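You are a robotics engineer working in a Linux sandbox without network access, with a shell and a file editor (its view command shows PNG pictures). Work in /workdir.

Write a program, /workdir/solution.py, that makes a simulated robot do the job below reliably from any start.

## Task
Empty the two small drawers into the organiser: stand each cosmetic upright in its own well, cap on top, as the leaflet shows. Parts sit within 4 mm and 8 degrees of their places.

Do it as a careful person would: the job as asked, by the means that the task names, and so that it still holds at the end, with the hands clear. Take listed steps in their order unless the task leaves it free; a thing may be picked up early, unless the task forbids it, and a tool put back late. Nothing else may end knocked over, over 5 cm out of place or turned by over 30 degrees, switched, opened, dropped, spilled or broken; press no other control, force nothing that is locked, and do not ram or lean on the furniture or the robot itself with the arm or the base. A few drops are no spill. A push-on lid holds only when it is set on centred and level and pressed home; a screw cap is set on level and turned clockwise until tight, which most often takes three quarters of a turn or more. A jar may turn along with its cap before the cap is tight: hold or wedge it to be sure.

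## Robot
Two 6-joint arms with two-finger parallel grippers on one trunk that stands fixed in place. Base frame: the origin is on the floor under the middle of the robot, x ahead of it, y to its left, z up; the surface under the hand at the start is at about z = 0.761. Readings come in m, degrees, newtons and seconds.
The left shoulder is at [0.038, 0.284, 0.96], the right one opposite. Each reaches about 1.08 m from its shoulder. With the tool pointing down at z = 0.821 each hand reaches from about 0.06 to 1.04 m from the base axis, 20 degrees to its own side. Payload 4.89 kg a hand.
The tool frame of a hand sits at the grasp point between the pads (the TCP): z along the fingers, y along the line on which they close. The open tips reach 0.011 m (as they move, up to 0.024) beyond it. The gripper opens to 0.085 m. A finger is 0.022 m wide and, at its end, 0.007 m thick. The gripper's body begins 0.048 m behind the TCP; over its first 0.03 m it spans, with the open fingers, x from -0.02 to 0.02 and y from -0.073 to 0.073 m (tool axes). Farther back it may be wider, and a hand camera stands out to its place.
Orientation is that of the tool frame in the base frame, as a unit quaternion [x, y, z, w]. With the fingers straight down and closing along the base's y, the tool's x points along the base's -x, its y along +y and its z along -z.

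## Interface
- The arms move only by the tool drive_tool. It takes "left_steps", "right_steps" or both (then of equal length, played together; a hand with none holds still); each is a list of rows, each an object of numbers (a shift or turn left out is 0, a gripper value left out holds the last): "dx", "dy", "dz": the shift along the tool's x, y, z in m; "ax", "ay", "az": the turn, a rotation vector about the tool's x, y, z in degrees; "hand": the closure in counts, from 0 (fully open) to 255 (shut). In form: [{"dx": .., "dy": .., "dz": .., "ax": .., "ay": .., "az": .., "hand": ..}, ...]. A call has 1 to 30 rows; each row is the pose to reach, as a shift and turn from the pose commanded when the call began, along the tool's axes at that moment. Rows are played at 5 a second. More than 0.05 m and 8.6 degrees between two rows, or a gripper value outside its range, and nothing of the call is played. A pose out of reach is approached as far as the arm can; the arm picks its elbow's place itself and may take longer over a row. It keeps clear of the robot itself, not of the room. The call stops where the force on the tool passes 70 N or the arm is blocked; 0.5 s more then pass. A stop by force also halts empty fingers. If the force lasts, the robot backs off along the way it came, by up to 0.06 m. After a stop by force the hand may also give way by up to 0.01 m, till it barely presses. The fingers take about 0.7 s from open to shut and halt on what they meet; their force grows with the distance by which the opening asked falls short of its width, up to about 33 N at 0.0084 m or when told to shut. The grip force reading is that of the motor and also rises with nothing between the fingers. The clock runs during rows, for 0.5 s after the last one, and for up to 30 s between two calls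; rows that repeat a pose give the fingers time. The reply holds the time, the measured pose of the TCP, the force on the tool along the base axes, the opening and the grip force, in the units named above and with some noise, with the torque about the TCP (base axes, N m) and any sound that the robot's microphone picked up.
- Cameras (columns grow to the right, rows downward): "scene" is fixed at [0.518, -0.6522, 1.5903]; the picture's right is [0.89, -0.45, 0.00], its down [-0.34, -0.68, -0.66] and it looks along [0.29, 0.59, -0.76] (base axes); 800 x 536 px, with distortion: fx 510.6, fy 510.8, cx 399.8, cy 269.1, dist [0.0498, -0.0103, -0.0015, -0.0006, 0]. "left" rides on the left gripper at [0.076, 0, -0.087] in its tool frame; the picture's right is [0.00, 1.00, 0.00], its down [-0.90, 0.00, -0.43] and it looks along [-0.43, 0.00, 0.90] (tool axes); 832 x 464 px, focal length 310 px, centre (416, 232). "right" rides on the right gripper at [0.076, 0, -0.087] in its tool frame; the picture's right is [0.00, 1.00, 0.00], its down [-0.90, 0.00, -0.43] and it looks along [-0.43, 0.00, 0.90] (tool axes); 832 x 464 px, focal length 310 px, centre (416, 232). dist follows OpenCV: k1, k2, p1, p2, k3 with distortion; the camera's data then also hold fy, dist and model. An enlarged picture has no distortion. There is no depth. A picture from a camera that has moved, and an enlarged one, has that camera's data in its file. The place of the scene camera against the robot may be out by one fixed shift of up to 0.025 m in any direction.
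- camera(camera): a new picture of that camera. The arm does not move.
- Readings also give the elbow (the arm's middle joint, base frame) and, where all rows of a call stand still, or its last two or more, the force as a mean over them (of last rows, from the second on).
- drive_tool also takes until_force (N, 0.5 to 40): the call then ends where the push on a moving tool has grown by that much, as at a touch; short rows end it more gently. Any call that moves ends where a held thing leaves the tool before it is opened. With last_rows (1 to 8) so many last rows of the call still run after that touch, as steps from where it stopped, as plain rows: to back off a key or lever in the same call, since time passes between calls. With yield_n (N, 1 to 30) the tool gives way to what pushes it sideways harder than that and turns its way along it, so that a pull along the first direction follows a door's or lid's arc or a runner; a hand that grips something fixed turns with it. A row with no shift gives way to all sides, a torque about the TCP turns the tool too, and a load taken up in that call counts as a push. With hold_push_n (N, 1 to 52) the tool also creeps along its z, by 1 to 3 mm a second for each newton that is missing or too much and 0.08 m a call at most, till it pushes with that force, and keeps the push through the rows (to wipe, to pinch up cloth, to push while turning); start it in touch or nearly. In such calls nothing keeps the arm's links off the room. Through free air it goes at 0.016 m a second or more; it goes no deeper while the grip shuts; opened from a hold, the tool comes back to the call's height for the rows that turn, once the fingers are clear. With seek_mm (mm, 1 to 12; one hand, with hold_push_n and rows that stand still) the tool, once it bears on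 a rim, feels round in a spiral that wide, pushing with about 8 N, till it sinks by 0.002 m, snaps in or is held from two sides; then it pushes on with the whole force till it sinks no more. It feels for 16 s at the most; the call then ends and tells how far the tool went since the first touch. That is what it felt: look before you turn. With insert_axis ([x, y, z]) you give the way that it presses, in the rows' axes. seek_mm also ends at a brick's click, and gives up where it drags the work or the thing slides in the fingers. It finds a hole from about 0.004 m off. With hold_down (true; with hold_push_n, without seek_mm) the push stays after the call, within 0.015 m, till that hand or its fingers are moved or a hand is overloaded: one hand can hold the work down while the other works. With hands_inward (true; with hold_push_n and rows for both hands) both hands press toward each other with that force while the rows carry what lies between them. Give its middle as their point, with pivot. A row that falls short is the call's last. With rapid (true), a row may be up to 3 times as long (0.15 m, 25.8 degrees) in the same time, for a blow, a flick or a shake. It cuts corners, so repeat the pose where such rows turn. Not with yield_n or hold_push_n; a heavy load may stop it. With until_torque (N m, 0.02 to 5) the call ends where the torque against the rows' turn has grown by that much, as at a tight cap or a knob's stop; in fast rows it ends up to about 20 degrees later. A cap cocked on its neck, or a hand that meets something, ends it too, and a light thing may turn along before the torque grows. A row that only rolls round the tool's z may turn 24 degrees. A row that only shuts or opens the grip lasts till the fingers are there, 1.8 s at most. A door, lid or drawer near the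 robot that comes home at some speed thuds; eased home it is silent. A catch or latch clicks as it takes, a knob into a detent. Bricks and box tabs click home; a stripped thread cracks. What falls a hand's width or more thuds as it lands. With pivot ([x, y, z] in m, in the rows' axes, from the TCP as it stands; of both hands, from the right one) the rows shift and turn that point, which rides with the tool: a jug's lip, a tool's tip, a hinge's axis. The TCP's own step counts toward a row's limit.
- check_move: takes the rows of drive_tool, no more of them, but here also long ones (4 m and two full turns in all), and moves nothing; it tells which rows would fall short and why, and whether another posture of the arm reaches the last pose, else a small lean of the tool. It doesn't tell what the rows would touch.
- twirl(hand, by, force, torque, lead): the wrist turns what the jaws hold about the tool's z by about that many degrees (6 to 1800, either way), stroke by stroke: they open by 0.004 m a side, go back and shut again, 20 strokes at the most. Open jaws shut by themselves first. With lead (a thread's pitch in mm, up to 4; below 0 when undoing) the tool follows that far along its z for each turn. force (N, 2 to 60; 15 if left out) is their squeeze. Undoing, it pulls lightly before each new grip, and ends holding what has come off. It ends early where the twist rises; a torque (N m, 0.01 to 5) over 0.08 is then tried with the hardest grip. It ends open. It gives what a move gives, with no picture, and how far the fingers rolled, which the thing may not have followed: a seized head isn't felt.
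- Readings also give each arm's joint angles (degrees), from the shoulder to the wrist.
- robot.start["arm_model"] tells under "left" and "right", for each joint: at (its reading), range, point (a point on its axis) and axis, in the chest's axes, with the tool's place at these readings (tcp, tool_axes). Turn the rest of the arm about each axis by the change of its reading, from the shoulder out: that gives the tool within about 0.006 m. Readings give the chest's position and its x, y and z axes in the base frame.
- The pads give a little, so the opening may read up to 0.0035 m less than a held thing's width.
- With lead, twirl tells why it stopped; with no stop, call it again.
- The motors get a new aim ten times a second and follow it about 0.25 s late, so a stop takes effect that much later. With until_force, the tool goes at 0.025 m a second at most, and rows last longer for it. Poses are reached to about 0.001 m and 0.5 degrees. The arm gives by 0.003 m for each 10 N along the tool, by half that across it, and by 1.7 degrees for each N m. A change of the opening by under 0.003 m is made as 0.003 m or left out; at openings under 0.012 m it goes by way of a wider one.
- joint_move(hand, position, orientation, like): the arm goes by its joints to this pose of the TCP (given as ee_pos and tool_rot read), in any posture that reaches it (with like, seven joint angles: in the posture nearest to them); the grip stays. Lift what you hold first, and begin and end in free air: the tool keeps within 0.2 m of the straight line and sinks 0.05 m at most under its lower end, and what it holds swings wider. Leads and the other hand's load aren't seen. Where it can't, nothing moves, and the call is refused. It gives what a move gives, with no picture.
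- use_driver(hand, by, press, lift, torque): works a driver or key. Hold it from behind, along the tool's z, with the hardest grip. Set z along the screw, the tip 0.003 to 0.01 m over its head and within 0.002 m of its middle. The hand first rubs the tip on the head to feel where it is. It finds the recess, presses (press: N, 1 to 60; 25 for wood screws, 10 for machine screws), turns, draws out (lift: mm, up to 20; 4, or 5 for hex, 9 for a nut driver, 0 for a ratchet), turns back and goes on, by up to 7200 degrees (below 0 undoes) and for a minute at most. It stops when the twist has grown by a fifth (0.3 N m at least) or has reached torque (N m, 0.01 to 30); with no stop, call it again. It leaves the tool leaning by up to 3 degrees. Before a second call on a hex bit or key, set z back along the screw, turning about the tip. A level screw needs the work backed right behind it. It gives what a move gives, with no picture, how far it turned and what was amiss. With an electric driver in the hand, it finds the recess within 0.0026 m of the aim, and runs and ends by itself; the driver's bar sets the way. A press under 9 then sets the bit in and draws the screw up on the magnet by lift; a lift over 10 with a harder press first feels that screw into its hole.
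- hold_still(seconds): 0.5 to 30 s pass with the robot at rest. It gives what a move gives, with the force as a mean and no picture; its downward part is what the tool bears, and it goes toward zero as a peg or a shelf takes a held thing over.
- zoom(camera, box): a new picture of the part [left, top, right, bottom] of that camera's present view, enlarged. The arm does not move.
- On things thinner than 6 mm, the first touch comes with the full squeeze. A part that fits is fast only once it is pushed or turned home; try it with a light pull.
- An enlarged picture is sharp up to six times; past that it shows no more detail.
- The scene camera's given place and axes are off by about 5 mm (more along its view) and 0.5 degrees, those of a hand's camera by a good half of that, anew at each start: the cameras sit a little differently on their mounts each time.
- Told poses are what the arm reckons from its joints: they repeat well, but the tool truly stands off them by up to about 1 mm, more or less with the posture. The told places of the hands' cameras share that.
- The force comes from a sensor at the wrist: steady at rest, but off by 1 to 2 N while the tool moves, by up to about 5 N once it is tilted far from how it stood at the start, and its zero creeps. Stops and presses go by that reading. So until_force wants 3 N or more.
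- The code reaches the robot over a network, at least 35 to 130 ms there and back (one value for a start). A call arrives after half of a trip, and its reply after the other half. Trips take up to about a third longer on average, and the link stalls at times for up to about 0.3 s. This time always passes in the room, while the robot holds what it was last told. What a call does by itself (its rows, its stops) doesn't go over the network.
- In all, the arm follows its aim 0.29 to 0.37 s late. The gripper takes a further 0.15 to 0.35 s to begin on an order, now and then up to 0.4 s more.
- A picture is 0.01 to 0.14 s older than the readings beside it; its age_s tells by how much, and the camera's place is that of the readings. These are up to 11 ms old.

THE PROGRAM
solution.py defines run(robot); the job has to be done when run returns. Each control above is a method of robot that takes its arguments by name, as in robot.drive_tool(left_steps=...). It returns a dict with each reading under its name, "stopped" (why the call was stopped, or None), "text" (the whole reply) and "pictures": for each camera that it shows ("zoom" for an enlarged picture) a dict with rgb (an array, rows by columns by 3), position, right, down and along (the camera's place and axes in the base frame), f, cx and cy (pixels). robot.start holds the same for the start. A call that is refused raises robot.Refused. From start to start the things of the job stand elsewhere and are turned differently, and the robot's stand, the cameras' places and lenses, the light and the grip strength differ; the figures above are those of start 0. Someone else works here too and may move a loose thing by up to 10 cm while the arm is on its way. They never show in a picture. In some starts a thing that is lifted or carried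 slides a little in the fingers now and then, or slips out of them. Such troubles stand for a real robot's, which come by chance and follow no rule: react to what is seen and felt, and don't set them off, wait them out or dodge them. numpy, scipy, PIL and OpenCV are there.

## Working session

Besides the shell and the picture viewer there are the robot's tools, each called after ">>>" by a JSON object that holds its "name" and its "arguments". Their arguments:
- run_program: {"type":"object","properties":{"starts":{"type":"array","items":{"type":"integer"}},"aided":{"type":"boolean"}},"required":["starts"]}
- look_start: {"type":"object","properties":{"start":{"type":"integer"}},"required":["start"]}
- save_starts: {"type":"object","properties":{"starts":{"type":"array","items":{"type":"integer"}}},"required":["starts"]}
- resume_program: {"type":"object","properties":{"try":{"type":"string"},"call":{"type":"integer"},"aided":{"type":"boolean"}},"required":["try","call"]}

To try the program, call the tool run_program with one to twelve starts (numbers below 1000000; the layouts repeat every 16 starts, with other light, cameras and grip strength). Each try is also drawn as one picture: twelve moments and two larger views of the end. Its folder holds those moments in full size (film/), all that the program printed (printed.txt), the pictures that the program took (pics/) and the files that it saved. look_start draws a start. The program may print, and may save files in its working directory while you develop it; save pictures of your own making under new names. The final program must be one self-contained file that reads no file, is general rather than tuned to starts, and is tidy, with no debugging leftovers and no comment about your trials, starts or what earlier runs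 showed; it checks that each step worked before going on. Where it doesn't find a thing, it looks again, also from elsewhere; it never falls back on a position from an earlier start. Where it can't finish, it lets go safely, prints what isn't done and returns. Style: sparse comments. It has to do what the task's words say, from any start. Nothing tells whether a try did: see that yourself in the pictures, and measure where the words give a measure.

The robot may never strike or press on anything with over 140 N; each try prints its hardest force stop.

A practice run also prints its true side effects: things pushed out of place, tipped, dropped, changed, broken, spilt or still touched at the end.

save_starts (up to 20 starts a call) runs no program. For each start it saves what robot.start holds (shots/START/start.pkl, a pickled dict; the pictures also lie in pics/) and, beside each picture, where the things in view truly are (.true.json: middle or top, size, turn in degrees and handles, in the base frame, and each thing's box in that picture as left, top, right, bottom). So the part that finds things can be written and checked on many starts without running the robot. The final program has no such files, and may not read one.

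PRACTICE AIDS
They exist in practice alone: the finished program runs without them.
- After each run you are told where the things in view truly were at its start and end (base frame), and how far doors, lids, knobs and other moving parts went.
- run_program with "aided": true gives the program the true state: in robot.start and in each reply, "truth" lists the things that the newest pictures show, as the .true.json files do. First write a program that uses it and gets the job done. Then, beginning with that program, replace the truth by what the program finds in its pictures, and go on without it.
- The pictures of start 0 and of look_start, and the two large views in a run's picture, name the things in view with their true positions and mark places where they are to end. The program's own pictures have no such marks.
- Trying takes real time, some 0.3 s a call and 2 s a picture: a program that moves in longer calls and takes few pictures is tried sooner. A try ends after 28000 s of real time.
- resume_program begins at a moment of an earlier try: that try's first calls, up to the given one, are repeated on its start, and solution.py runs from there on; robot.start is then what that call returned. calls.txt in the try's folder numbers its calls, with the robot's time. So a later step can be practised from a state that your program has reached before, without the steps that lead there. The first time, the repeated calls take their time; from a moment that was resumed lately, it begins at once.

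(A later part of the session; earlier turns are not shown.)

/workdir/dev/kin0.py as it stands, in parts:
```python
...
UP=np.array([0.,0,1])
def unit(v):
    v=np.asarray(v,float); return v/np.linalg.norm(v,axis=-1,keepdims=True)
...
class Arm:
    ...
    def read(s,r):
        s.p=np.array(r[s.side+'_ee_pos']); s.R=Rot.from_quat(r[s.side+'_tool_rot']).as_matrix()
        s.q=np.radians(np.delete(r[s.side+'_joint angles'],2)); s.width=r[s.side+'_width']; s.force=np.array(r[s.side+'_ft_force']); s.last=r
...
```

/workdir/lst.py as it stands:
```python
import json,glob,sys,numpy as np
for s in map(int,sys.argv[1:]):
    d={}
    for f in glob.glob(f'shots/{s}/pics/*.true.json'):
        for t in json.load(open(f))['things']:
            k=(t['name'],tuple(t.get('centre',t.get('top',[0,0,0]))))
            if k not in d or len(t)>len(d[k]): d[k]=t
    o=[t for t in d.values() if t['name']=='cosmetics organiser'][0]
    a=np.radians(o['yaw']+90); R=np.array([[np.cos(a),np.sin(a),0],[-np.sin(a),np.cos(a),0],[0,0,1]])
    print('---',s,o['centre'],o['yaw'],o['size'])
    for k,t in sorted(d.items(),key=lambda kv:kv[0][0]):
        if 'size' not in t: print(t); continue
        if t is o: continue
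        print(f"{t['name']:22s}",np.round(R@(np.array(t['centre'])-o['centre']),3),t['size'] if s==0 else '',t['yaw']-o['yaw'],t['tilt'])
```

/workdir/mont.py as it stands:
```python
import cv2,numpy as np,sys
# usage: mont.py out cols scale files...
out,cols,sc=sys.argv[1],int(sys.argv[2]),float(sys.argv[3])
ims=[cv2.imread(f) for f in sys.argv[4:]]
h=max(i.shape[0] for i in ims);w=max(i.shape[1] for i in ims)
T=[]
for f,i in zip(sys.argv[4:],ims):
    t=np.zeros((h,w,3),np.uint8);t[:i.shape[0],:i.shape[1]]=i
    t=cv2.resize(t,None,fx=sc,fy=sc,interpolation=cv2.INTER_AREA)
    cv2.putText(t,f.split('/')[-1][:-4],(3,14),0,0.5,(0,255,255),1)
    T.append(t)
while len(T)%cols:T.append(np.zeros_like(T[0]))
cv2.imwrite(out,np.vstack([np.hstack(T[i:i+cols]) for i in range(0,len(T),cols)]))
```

View /workdir/m.png

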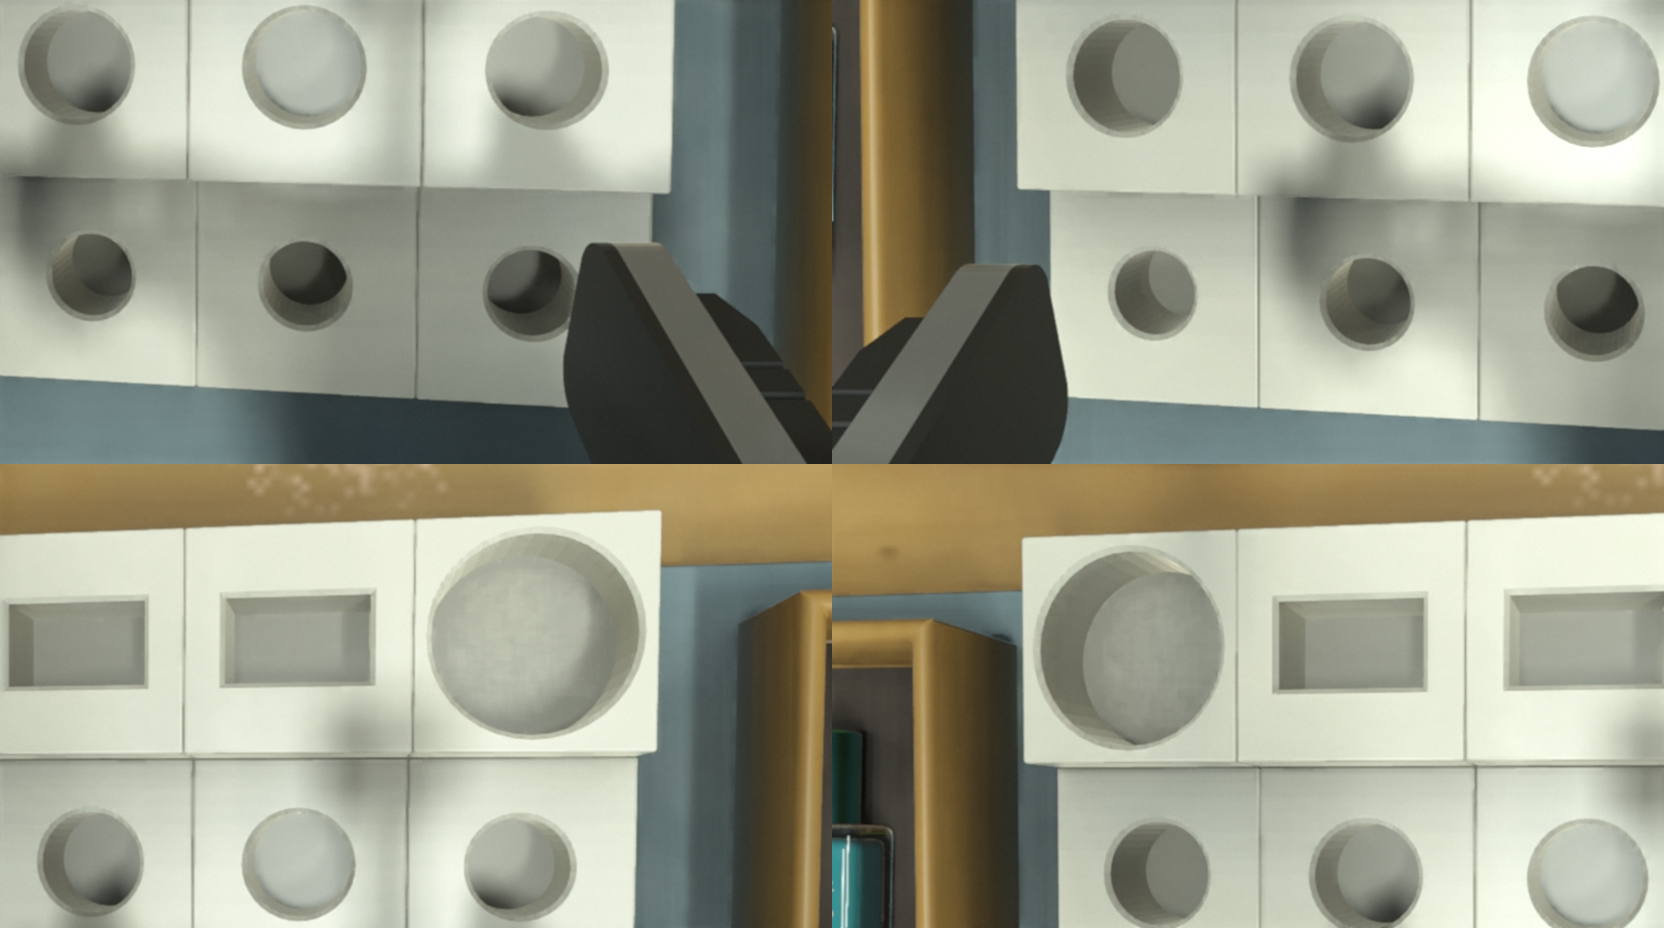

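```bash
cd /workdir
cat > dev/fitorg.py <<'E'
import pickle,sys; sys.path.insert(0,'dev')
from kin0 import *
from scipy.optimize import least_squares
from scipy.ndimage import map_coordinates
np.set_printoptions(precision=2,suppress=True,linewidth=150)
D=[c for c in pickle.load(open('runs/005_start3/meas.pkl','rb')) if c['tag']=='orgz']
for c in D:
    c['rgb']=cv2.imdecode(c['rgb'],1); c['g']=cv2.GaussianBlur(c['rgb'].astype(np.float32).mean(2),(0,0),.7); c['C']=np.stack([c['right'],c['down'],c['along']],1)
def model(d):
    H=d[:3]; pitch=d[3]; rad=d[4:16]; ry=d[16]
    P=[];N=[]
    for i in range(3):
        x=(1-i)*pitch
        for j in range(4):
            y=(1.5-j)*pitch; r=rad[4*i+j]
            if i==0 and j in(1,2):
                for t in np.linspace(-.8,.8,6):
                    for s in(-1,1):
                        P+=[[x+s*ry,y+t*r,H[i]],[x+t*ry,y+s*r,H[i]]]; N+=[[s,0,0],[0,s,0]]
            else:
                for a in np.arange(24)*np.pi/12:
                    P.append([x+r*np.cos(a),y+r*np.sin(a),H[i]]); N.append([np.cos(a),np.sin(a),0])
        for t in np.linspace(-.4,.4,8):
            for s in(-1,1): P.append([x+t*pitch,s*.108,H[i]]); N.append([0,-s,0])
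    for t in np.linspace(-.1,.1,30):
        P.append([.081,t,H[0]]);N.append([-1,0,0]); P.append([-.081,t,H[2]]);N.append([1,0,0])
    return np.array(P),np.array(N,float)
def proj(c,P,x,k):
    W=Rot.from_euler('z',x[3]).apply(P)+x[:3]+x[28+3*k:31+3*k]
    d=((W-c['position'])@c['C']-x[4:7])@Rot.from_rotvec(x[7:10]).as_matrix()
    return np.array([c['cx'],c['cy']])+c['f']*(1+x[10])*d[:,:2]/d[:,2:]
x=np.r_[.87,-.127,.771,np.radians(1),np.zeros(7),.056,.042,.028,.054,.024,.018,.018,.024,.014,.014,.014,.013,.0115,.0115,.0115,.011,.011,np.zeros(15)]
for rng in (20,14,10,6,4,3,2,2):
    M=[]
    P,N=model(x[11:28])
    for k,c in enumerate(D):
        u=proj(c,P,x,k//4); T=np.cross(N,UP); t=unit(proj(c,P+1e-4*T,x,k//4)-u); n=np.stack([-t[:,1],t[:,0]],1); n*=np.sign(((proj(c,P+1e-4*N,x,k//4)-u)*n).sum(1))[:,None]
        s=np.arange(-rng-1,rng+1.01,.25); S=u[:,None]+s[None,:,None]*n[:,None]
        v=map_coordinates(c['g'],[S[...,1]-.5,S[...,0]-.5],order=3,cval=-1000); g=v[:,4:]-v[:,:-4]; b=g.argmax(1)
        ok=(v.min(1)>0)&(g.max(1)>3)&(b>0)&(b<g.shape[1]-1)
        M.append((ok,u+n*s[2:-2][b][:,None],n))
    def res(x):
        P,_=model(x[11:28])
        return np.concatenate([((proj(c,P,x,k//4)-m[1])*m[2]).sum(1)[m[0]] for k,(c,m) in enumerate(zip(D,M))]+[x[28:]/.001]*30+[[(x[11]-.056)*1e4]])
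    r=least_squares(res,x,loss='soft_l1',f_scale=rng/8,x_scale=.001); x=r.x
    print(rng,len(r.fun),np.median(abs(r.fun)))
print('pose',x[:3]*1e3,np.degrees(x[3]),'mount',x[4:7]*1e3,np.degrees(x[7:10]),'f%',x[10]*100); print('dims',x[11:28]*1e3); print(x[28:].reshape(-1,3)*1e3)
pickle.dump(x,open('dev/org3.pkl','wb'))
P,N=model(x[11:28]);T=[]
for k in (0,3,16,18):
    im=D[k]['rgb'][...,::-1].copy()
    for dz,col in((0,(0,0,255)),(-.016,(0,160,0)),(-.022,(255,0,0))):
      for u in proj(D[k],P+[0,0,dz]-(.0012*N if dz else 0),x,k//4): cv2.circle(im,tuple(int(a*16-8) for a in u),16,col,-1,cv2.LINE_AA,4)
    T.append(cv2.resize(im,(832,464)))
cv2.imwrite('m.png',np.vstack([np.hstack(T[:2]),np.hstack(T[2:])]))
E
python3 dev/fitorg.py
```

```text
20 3529 0.7858152336615203
14 3620 0.7134468027231482
10 3643 0.6349320331516074
6 3662 0.538760197318702
4 3437 0.3091833090319046
3 3425 0.23765337529647923
2 3451 0.22059313237987418
2 3408 0.21283095514087966
pose [ 869.89 -127.45  769.37] 1.3935596262935346 mount [ 0.99 -1.46 -1.48] [ 0.08 -0.12 -0.27] f% 0.4406118553779174
dims [56.   41.03 26.04 53.85 22.77 17.07 17.07 22.82 13.02 13.03 13.04 12.05 10.34 10.34 10.35 10.25 10.08]
[[ 0.06 -0.01  0.1 ]
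 [-0.08  0.15 -0.02]
 [ 0.01 -0.   -0.18]
 [-0.07 -0.17 -0.04]
 [ 0.08  0.02  0.13]]
```

View /workdir/m.png

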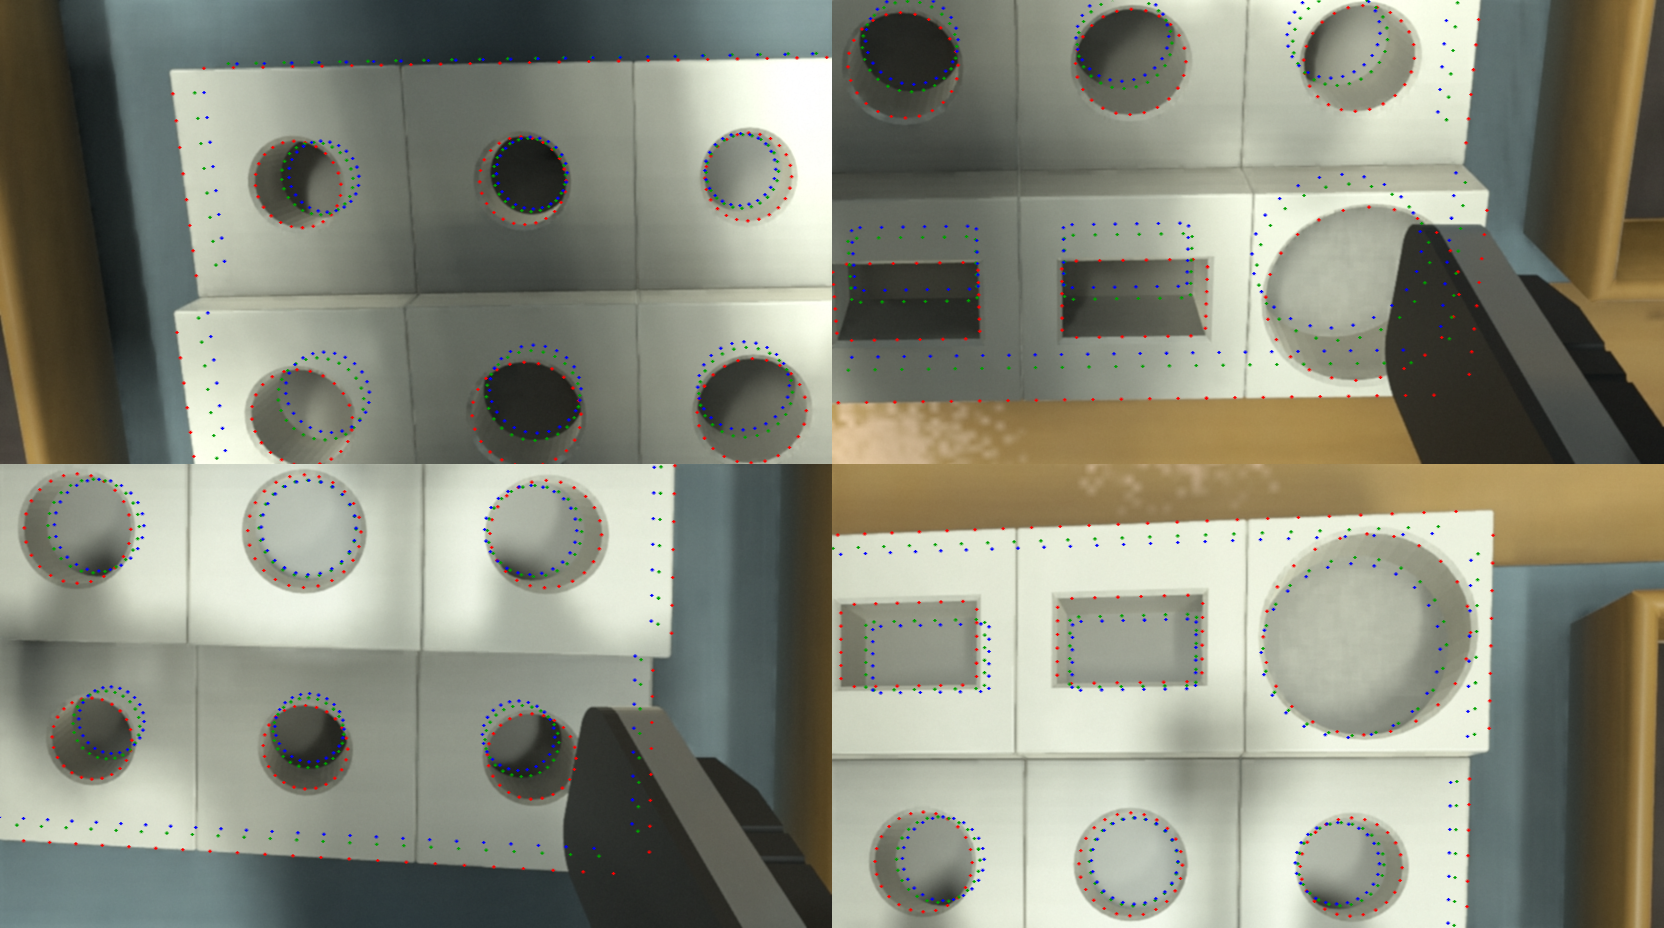

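```bash
cd /workdir; cat > dev/fitorg2.py <<'E'
src=open('dev/fitorg.py').read()
src=src.replace("H=d[:3]; pitch=d[3];","H0=d[:3]; H=d[:3]-d[3]; pitch=.054;").replace("s*.108,H[i]","s*.108,H0[i]").replace("t,H[0]","t,H0[0]").replace("t,H[2]","t,H0[2]")
src=src.replace("for rng in (20,14,10,6,4,3,2,2):","x=pickle.load(open('dev/org3.pkl','rb')); x[14]=.0012; x[2]+=.0012\nfor rng in (4,3,2,2,2):").split("pickle.dump")[0]
exec(src)
pickle.dump(x,open('dev/org3b.pkl','wb'))
P,N=model(x[11:28])
def score(Q,N):
    tot=[]
    for k,c in enumerate(D):
        u=proj(c,Q,x,k//4); t=unit(proj(c,Q+1e-4*np.cross(N,UP),x,k//4)-u); n=np.stack([-t[:,1],t[:,0]],1)
        a,b=[map_coordinates(c['g'],(u+s*n-.5).T[::-1],order=1,cval=np.nan) for s in(-.7,.7)]
        tot.append(np.sqrt(abs(a-b)))
    return np.nanmean(np.concatenate(tot))
for i in range(3):
  for j in range(4):
    m=(abs(P[:,0]-(1-i)*.054)<.0255)&(abs(P[:,1]-(1.5-j)*.054)<.0255)
    ds=np.arange(.008,.04,.00025); s=[score(P[m]+[0,0,x[14]-d],N[m]) for d in ds]
    cs=np.arange(.0006,.0025,.0001); s2=[score(P[m]+[0,0,x[14]]+d*N[m],N[m]) for d in cs]
    print(i,j,'depth',ds[np.argmax(s)].round(5),round(max(s)/np.median(s),2),'chamfer',cs[np.argmax(s2)].round(5))
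E
python3 dev/fitorg2.py
cat > dev/g3.py <<'E'
import pickle,sys,json,glob; sys.path.insert(0,'dev')
from kin0 import *
x=pickle.load(open('dev/org3b.pkl','rb'))
def load(f):
    c=json.load(open(f[:-3]+'json')); c={k:np.array(v) for k,v in c.items()}; c['rgb']=cv2.imread(f); c['C']=np.stack([c['right'],c['down'],c['along']],1); return c
def proj(c,W,cal):
    d=((W-c['position'])@c['C']-x[4:7]*cal)@Rot.from_rotvec(x[7:10]*cal).as_matrix()
    return np.array([c['cx'],c['cy']])+c['f']*d[...,:2]/d[...,2:]-.5
F=sorted(glob.glob('runs/003_start3/pics/*zoom.png'))[5:]
I={0:([.741,-.329,.7852],-5,.066),1:([.74,-.4,.7853],5,.076),3:([.862,-.325,.785],3,.099),2:([.745,-.477,.815],None,.078),4:([.88,-.399,.8215],None,.091),7:([.731,.14,.787],2,.066),10:([.889,.166,.7987],None,.045)}
T=[]
for i,(p,yaw,L) in I.items():
    c=load(F[i]); p=np.array(p); a=UP if yaw is None else np.array([np.cos(np.radians(yaw)),np.sin(np.radians(yaw)),0])
    s=unit(np.cross(a,c['position']-p)); st=.0002; half=.026
    U,H=np.meshgrid(np.arange(-half,half,st),np.arange(.115,-.015,-st))
    uv=proj(c,p+(H[...,None]-L/2)*a+U[...,None]*s,i<6).astype(np.float32); im=cv2.remap(c['rgb'],uv[...,0],uv[...,1],cv2.INTER_CUBIC)
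    im=(255*(im/255.)**0.6).astype(np.uint8)
    for h in range(0,111,5):
        v=int((.115-h*1e-3)/st); cv2.line(im,(0,v),(260 if h%20==0 else 25,v),(0,255,0),1); cv2.putText(im,str(h),(0,v-2),0,.35,(0,0,255))
    for u in range(-25,26,5): v=int((u*1e-3+half)/st); cv2.line(im,(v,0),(v,30 if u else 60),(0,255,0),1)
    T.append(im)
cv2.imwrite('m.png',np.hstack(T))
E
python3 dev/g3.py
```

```text
4 3376 0.19162322514016195
3 3449 0.20453620430596883
2 3486 0.2117323416604584
2 3491 0.24021158302798504
2 3490 0.24356612534596261
pose [ 869.86 -127.46  770.24] 1.253393033467965 mount [ 1.11 -1.33 -0.72] [ 0.11 -0.14 -0.14] f% -0.1327458040975892
dims [56.   41.01 26.01  0.84 22.85 17.12 17.13 22.87 13.06 13.07 13.07 12.07 10.38 10.38 10.37 10.28 10.11]
[[ 0.05  0.01  0.1 ]
 [-0.09  0.12  0.04]
 [ 0.02 -0.01 -0.17]
 [-0.07 -0.16 -0.05]
 [ 0.09  0.02  0.05]]
0 0 depth 0.02025 1.7 chamfer 0.0012
0 1 depth 0.03975 1.79 chamfer 0.0012
0 2 depth 0.0205 1.49 chamfer 0.0012
0 3 depth 0.0205 1.5 chamfer 0.0012
1 0 depth 0.02025 1.63 chamfer 0.0012
1 1 depth 0.0205 1.66 chamfer 0.0012
1 2 depth 0.0205 1.62 chamfer 0.0012
1 3 depth 0.0205 1.54 chamfer 0.0012
2 0 depth 0.02025 1.47 chamfer 0.0012
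2 1 depth 0.02025 1.47 chamfer 0.0012
2 2 depth 0.02025 1.68 chamfer 0.0013
2 3 depth 0.0205 1.7 chamfer 0.0012
```

View /workdir/m.png

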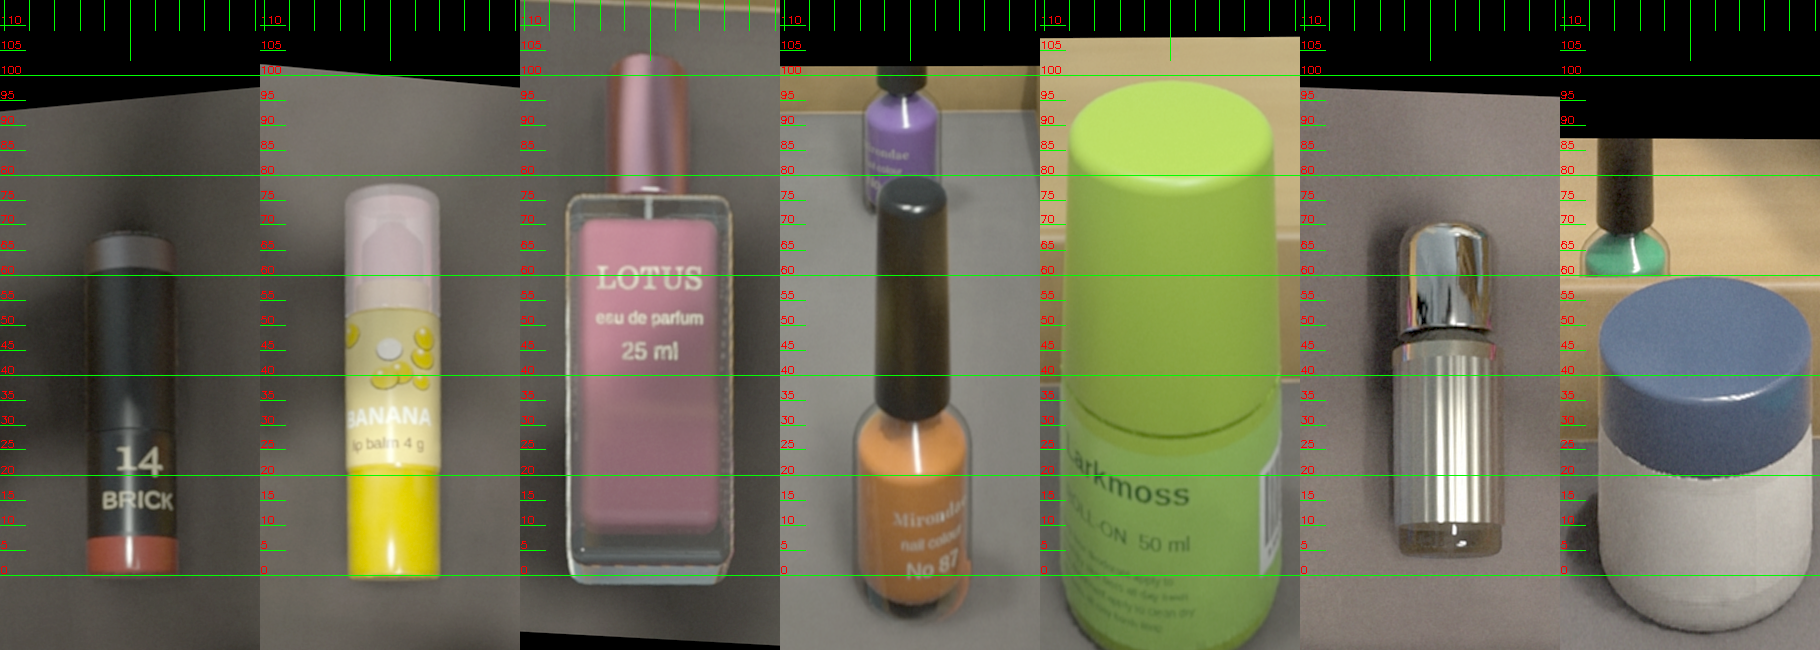

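```bash
cd /workdir
for s in $(seq 0 15); do python3 -c "
import json;c=json.load(open('shots/$s/pics/000_scene.json'));l=json.load(open('shots/$s/pics/000_left.json'));r=json.load(open('shots/$s/pics/000_right.json'));print($s,c['position'],c['f'],c.get('fy'),c.get('dist'),c.get('model'),l['f'],l.get('dist'),l['position'],r['position'])"; done
cat > dev/g4.py <<'E'
exec(open('dev/g3.py').read().split('F=sorted')[0])
import glob
def top(f,z,x0,x1,y0,y1,st,cal=1,grid=.02):
    c=load(f); Y,X=np.meshgrid(np.arange(y1,y0,-st),np.arange(x1,x0,-st))
    W=Rot.from_euler('z',x[3]).apply(np.stack([X,Y,0*X+z],-1).reshape(-1,3)).reshape(*X.shape,3)+x[:3]
    uv=proj(c,W,cal).astype(np.float32); im=cv2.remap(c['rgb'],uv[...,0],uv[...,1],cv2.INTER_CUBIC); o=im.copy()
    for v in np.arange(-.6,.6,grid):
        u=int((y1-v)/st); cv2.line(im,(u,0),(u,2000),(0,255,0),1); cv2.putText(o,f'{v*100:.0f}',(u+1,10),0,.35,(0,0,255))
        u=int((x1-v)/st); cv2.line(im,(0,u),(2000,u),(0,255,0),1); cv2.putText(o,f'{v*100:.0f}',(0,u-2),0,.35,(0,0,255))
    return cv2.addWeighted(im,.25,o,.75,0)
P='runs/003_start3/pics/'
cv2.imwrite('m.png',np.hstack([top(P+'000_right.png',.046,-.26,.1,-.44,-.1,.0006),top(P+'032_right.png',.043,-.26,.1,-.44,-.1,.0006),top(P+'032_right.png',.005,-.26,.1,-.44,-.1,.0006)]))
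E
python3 dev/g4.py
```

```text
0 [0.518, -0.6522, 1.5903] 510.6 510.8 [0.0498, -0.0103, -0.0015, -0.0006, 0] radial 309.7 None [0.5494, 0.1924, 1.1335] [0.5133, -0.2845, 1.126]
1 [0.6088, -0.8719, 1.6302] 550.6 550.9 [0.0498, -0.0103, -0.0015, -0.0006, 0] radial 309.7 None [0.5698, 0.2474, 1.1008] [0.328, -0.6073, 1.1593]
2 [0.0248, -1.2211, 1.8] 704.1 704.5 [0.0498, -0.0103, -0.0015, -0.0006, 0] radial 309.7 None [0.6128, 0.3006, 1.131] [0.4801, -0.2734, 1.1504]
3 [0.4642, -1.1329, 1.5235] 704.1 704.5 [0.0498, -0.0103, -0.0015, -0.0006, 0] radial 309.7 None [0.5856, 0.2225, 1.1126] [0.5093, -0.2675, 1.2168]
4 [0.5886, -0.7397, 1.902] 663.2 663.5 [0.0498, -0.0103, -0.0015, -0.0006, 0] radial 309.7 None [0.5802, 0.3679, 1.1167] [0.5168, -0.2636, 1.1649]
5 [0.5548, -0.6718, 1.5513] 477.3 477.6 [0.0498, -0.0103, -0.0015, -0.0006, 0] radial 309.7 None [0.4573, 0.1726, 1.1972] [0.4884, -0.2272, 1.2024]
6 [0.6418, 0.7807, 1.4006] 602.9 603.2 [0.0498, -0.0103, -0.0015, -0.0006, 0] radial 309.7 None [0.5486, 0.4482, 1.1222] [0.4764, -0.0998, 1.1786]
7 [0.7428, 0.5085, 1.6095] 508.6 508.8 [0.0498, -0.0103, -0.0015, -0.0006, 0] radial 309.7 None [0.5042, 0.3011, 1.1374] [0.5275, -0.296, 1.1294]
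8 [0.6402, -0.7448, 1.674] 542.9 543.1 [0.0498, -0.0103, -0.0015, -0.0006, 0] radial 309.7 None [0.4541, 0.181, 1.1879] [0.5824, -0.3908, 1.116]
9 [0.7206, 0.6571, 1.4056] 543.7 544.0 [0.0498, -0.0103, -0.0015, -0.0006, 0] radial 309.7 None [0.5752, 0.3116, 1.1902] [0.5868, -0.2807, 1.1724]
10 [0.6129, -0.9075, 1.3767] 544.1 544.4 [0.0498, -0.0103, -0.0015, -0.0006, 0] radial 309.7 None [0.4692, 0.129, 1.1163] [0.5241, -0.2942, 1.129]
11 [0.4052, -1.0525, 2.1222] 704.1 704.5 [0.0498, -0.0103, -0.0015, -0.0006, 0] radial 309.7 None [0.5411, 0.2431, 1.1727] [0.4579, -0.1726, 1.1627]
12 [0.6549, 0.5605, 1.518] 510.8 511.1 [0.0498, -0.0103, -0.0015, -0.0006, 0] radial 309.7 None [0.48, 0.2489, 1.1741] [0.5708, -0.2933, 1.1173]
13 [0.4808, -0.6133, 1.5617] 514.5 514.8 [0.0498, -0.0103, -0.0015, -0.0006, 0] radial 309.7 None [0.4556, 0.2677, 1.1317] [0.4484, -0.2004, 1.1233]
14 [0.7697, 0.5766, 1.4566] 522.9 523.2 [0.0498, -0.0103, -0.0015, -0.0006, 0] radial 309.7 None [0.5287, 0.2223, 1.2081] [0.6107, -0.3184, 1.1401]
15 [0.564, -0.6921, 1.5953] 505.3 505.6 [0.0498, -0.0103, -0.0015, -0.0006, 0] radial 309.7 None [0.466, 0.1413, 1.2092] [0.5232, -0.3075, 1.1371]
```

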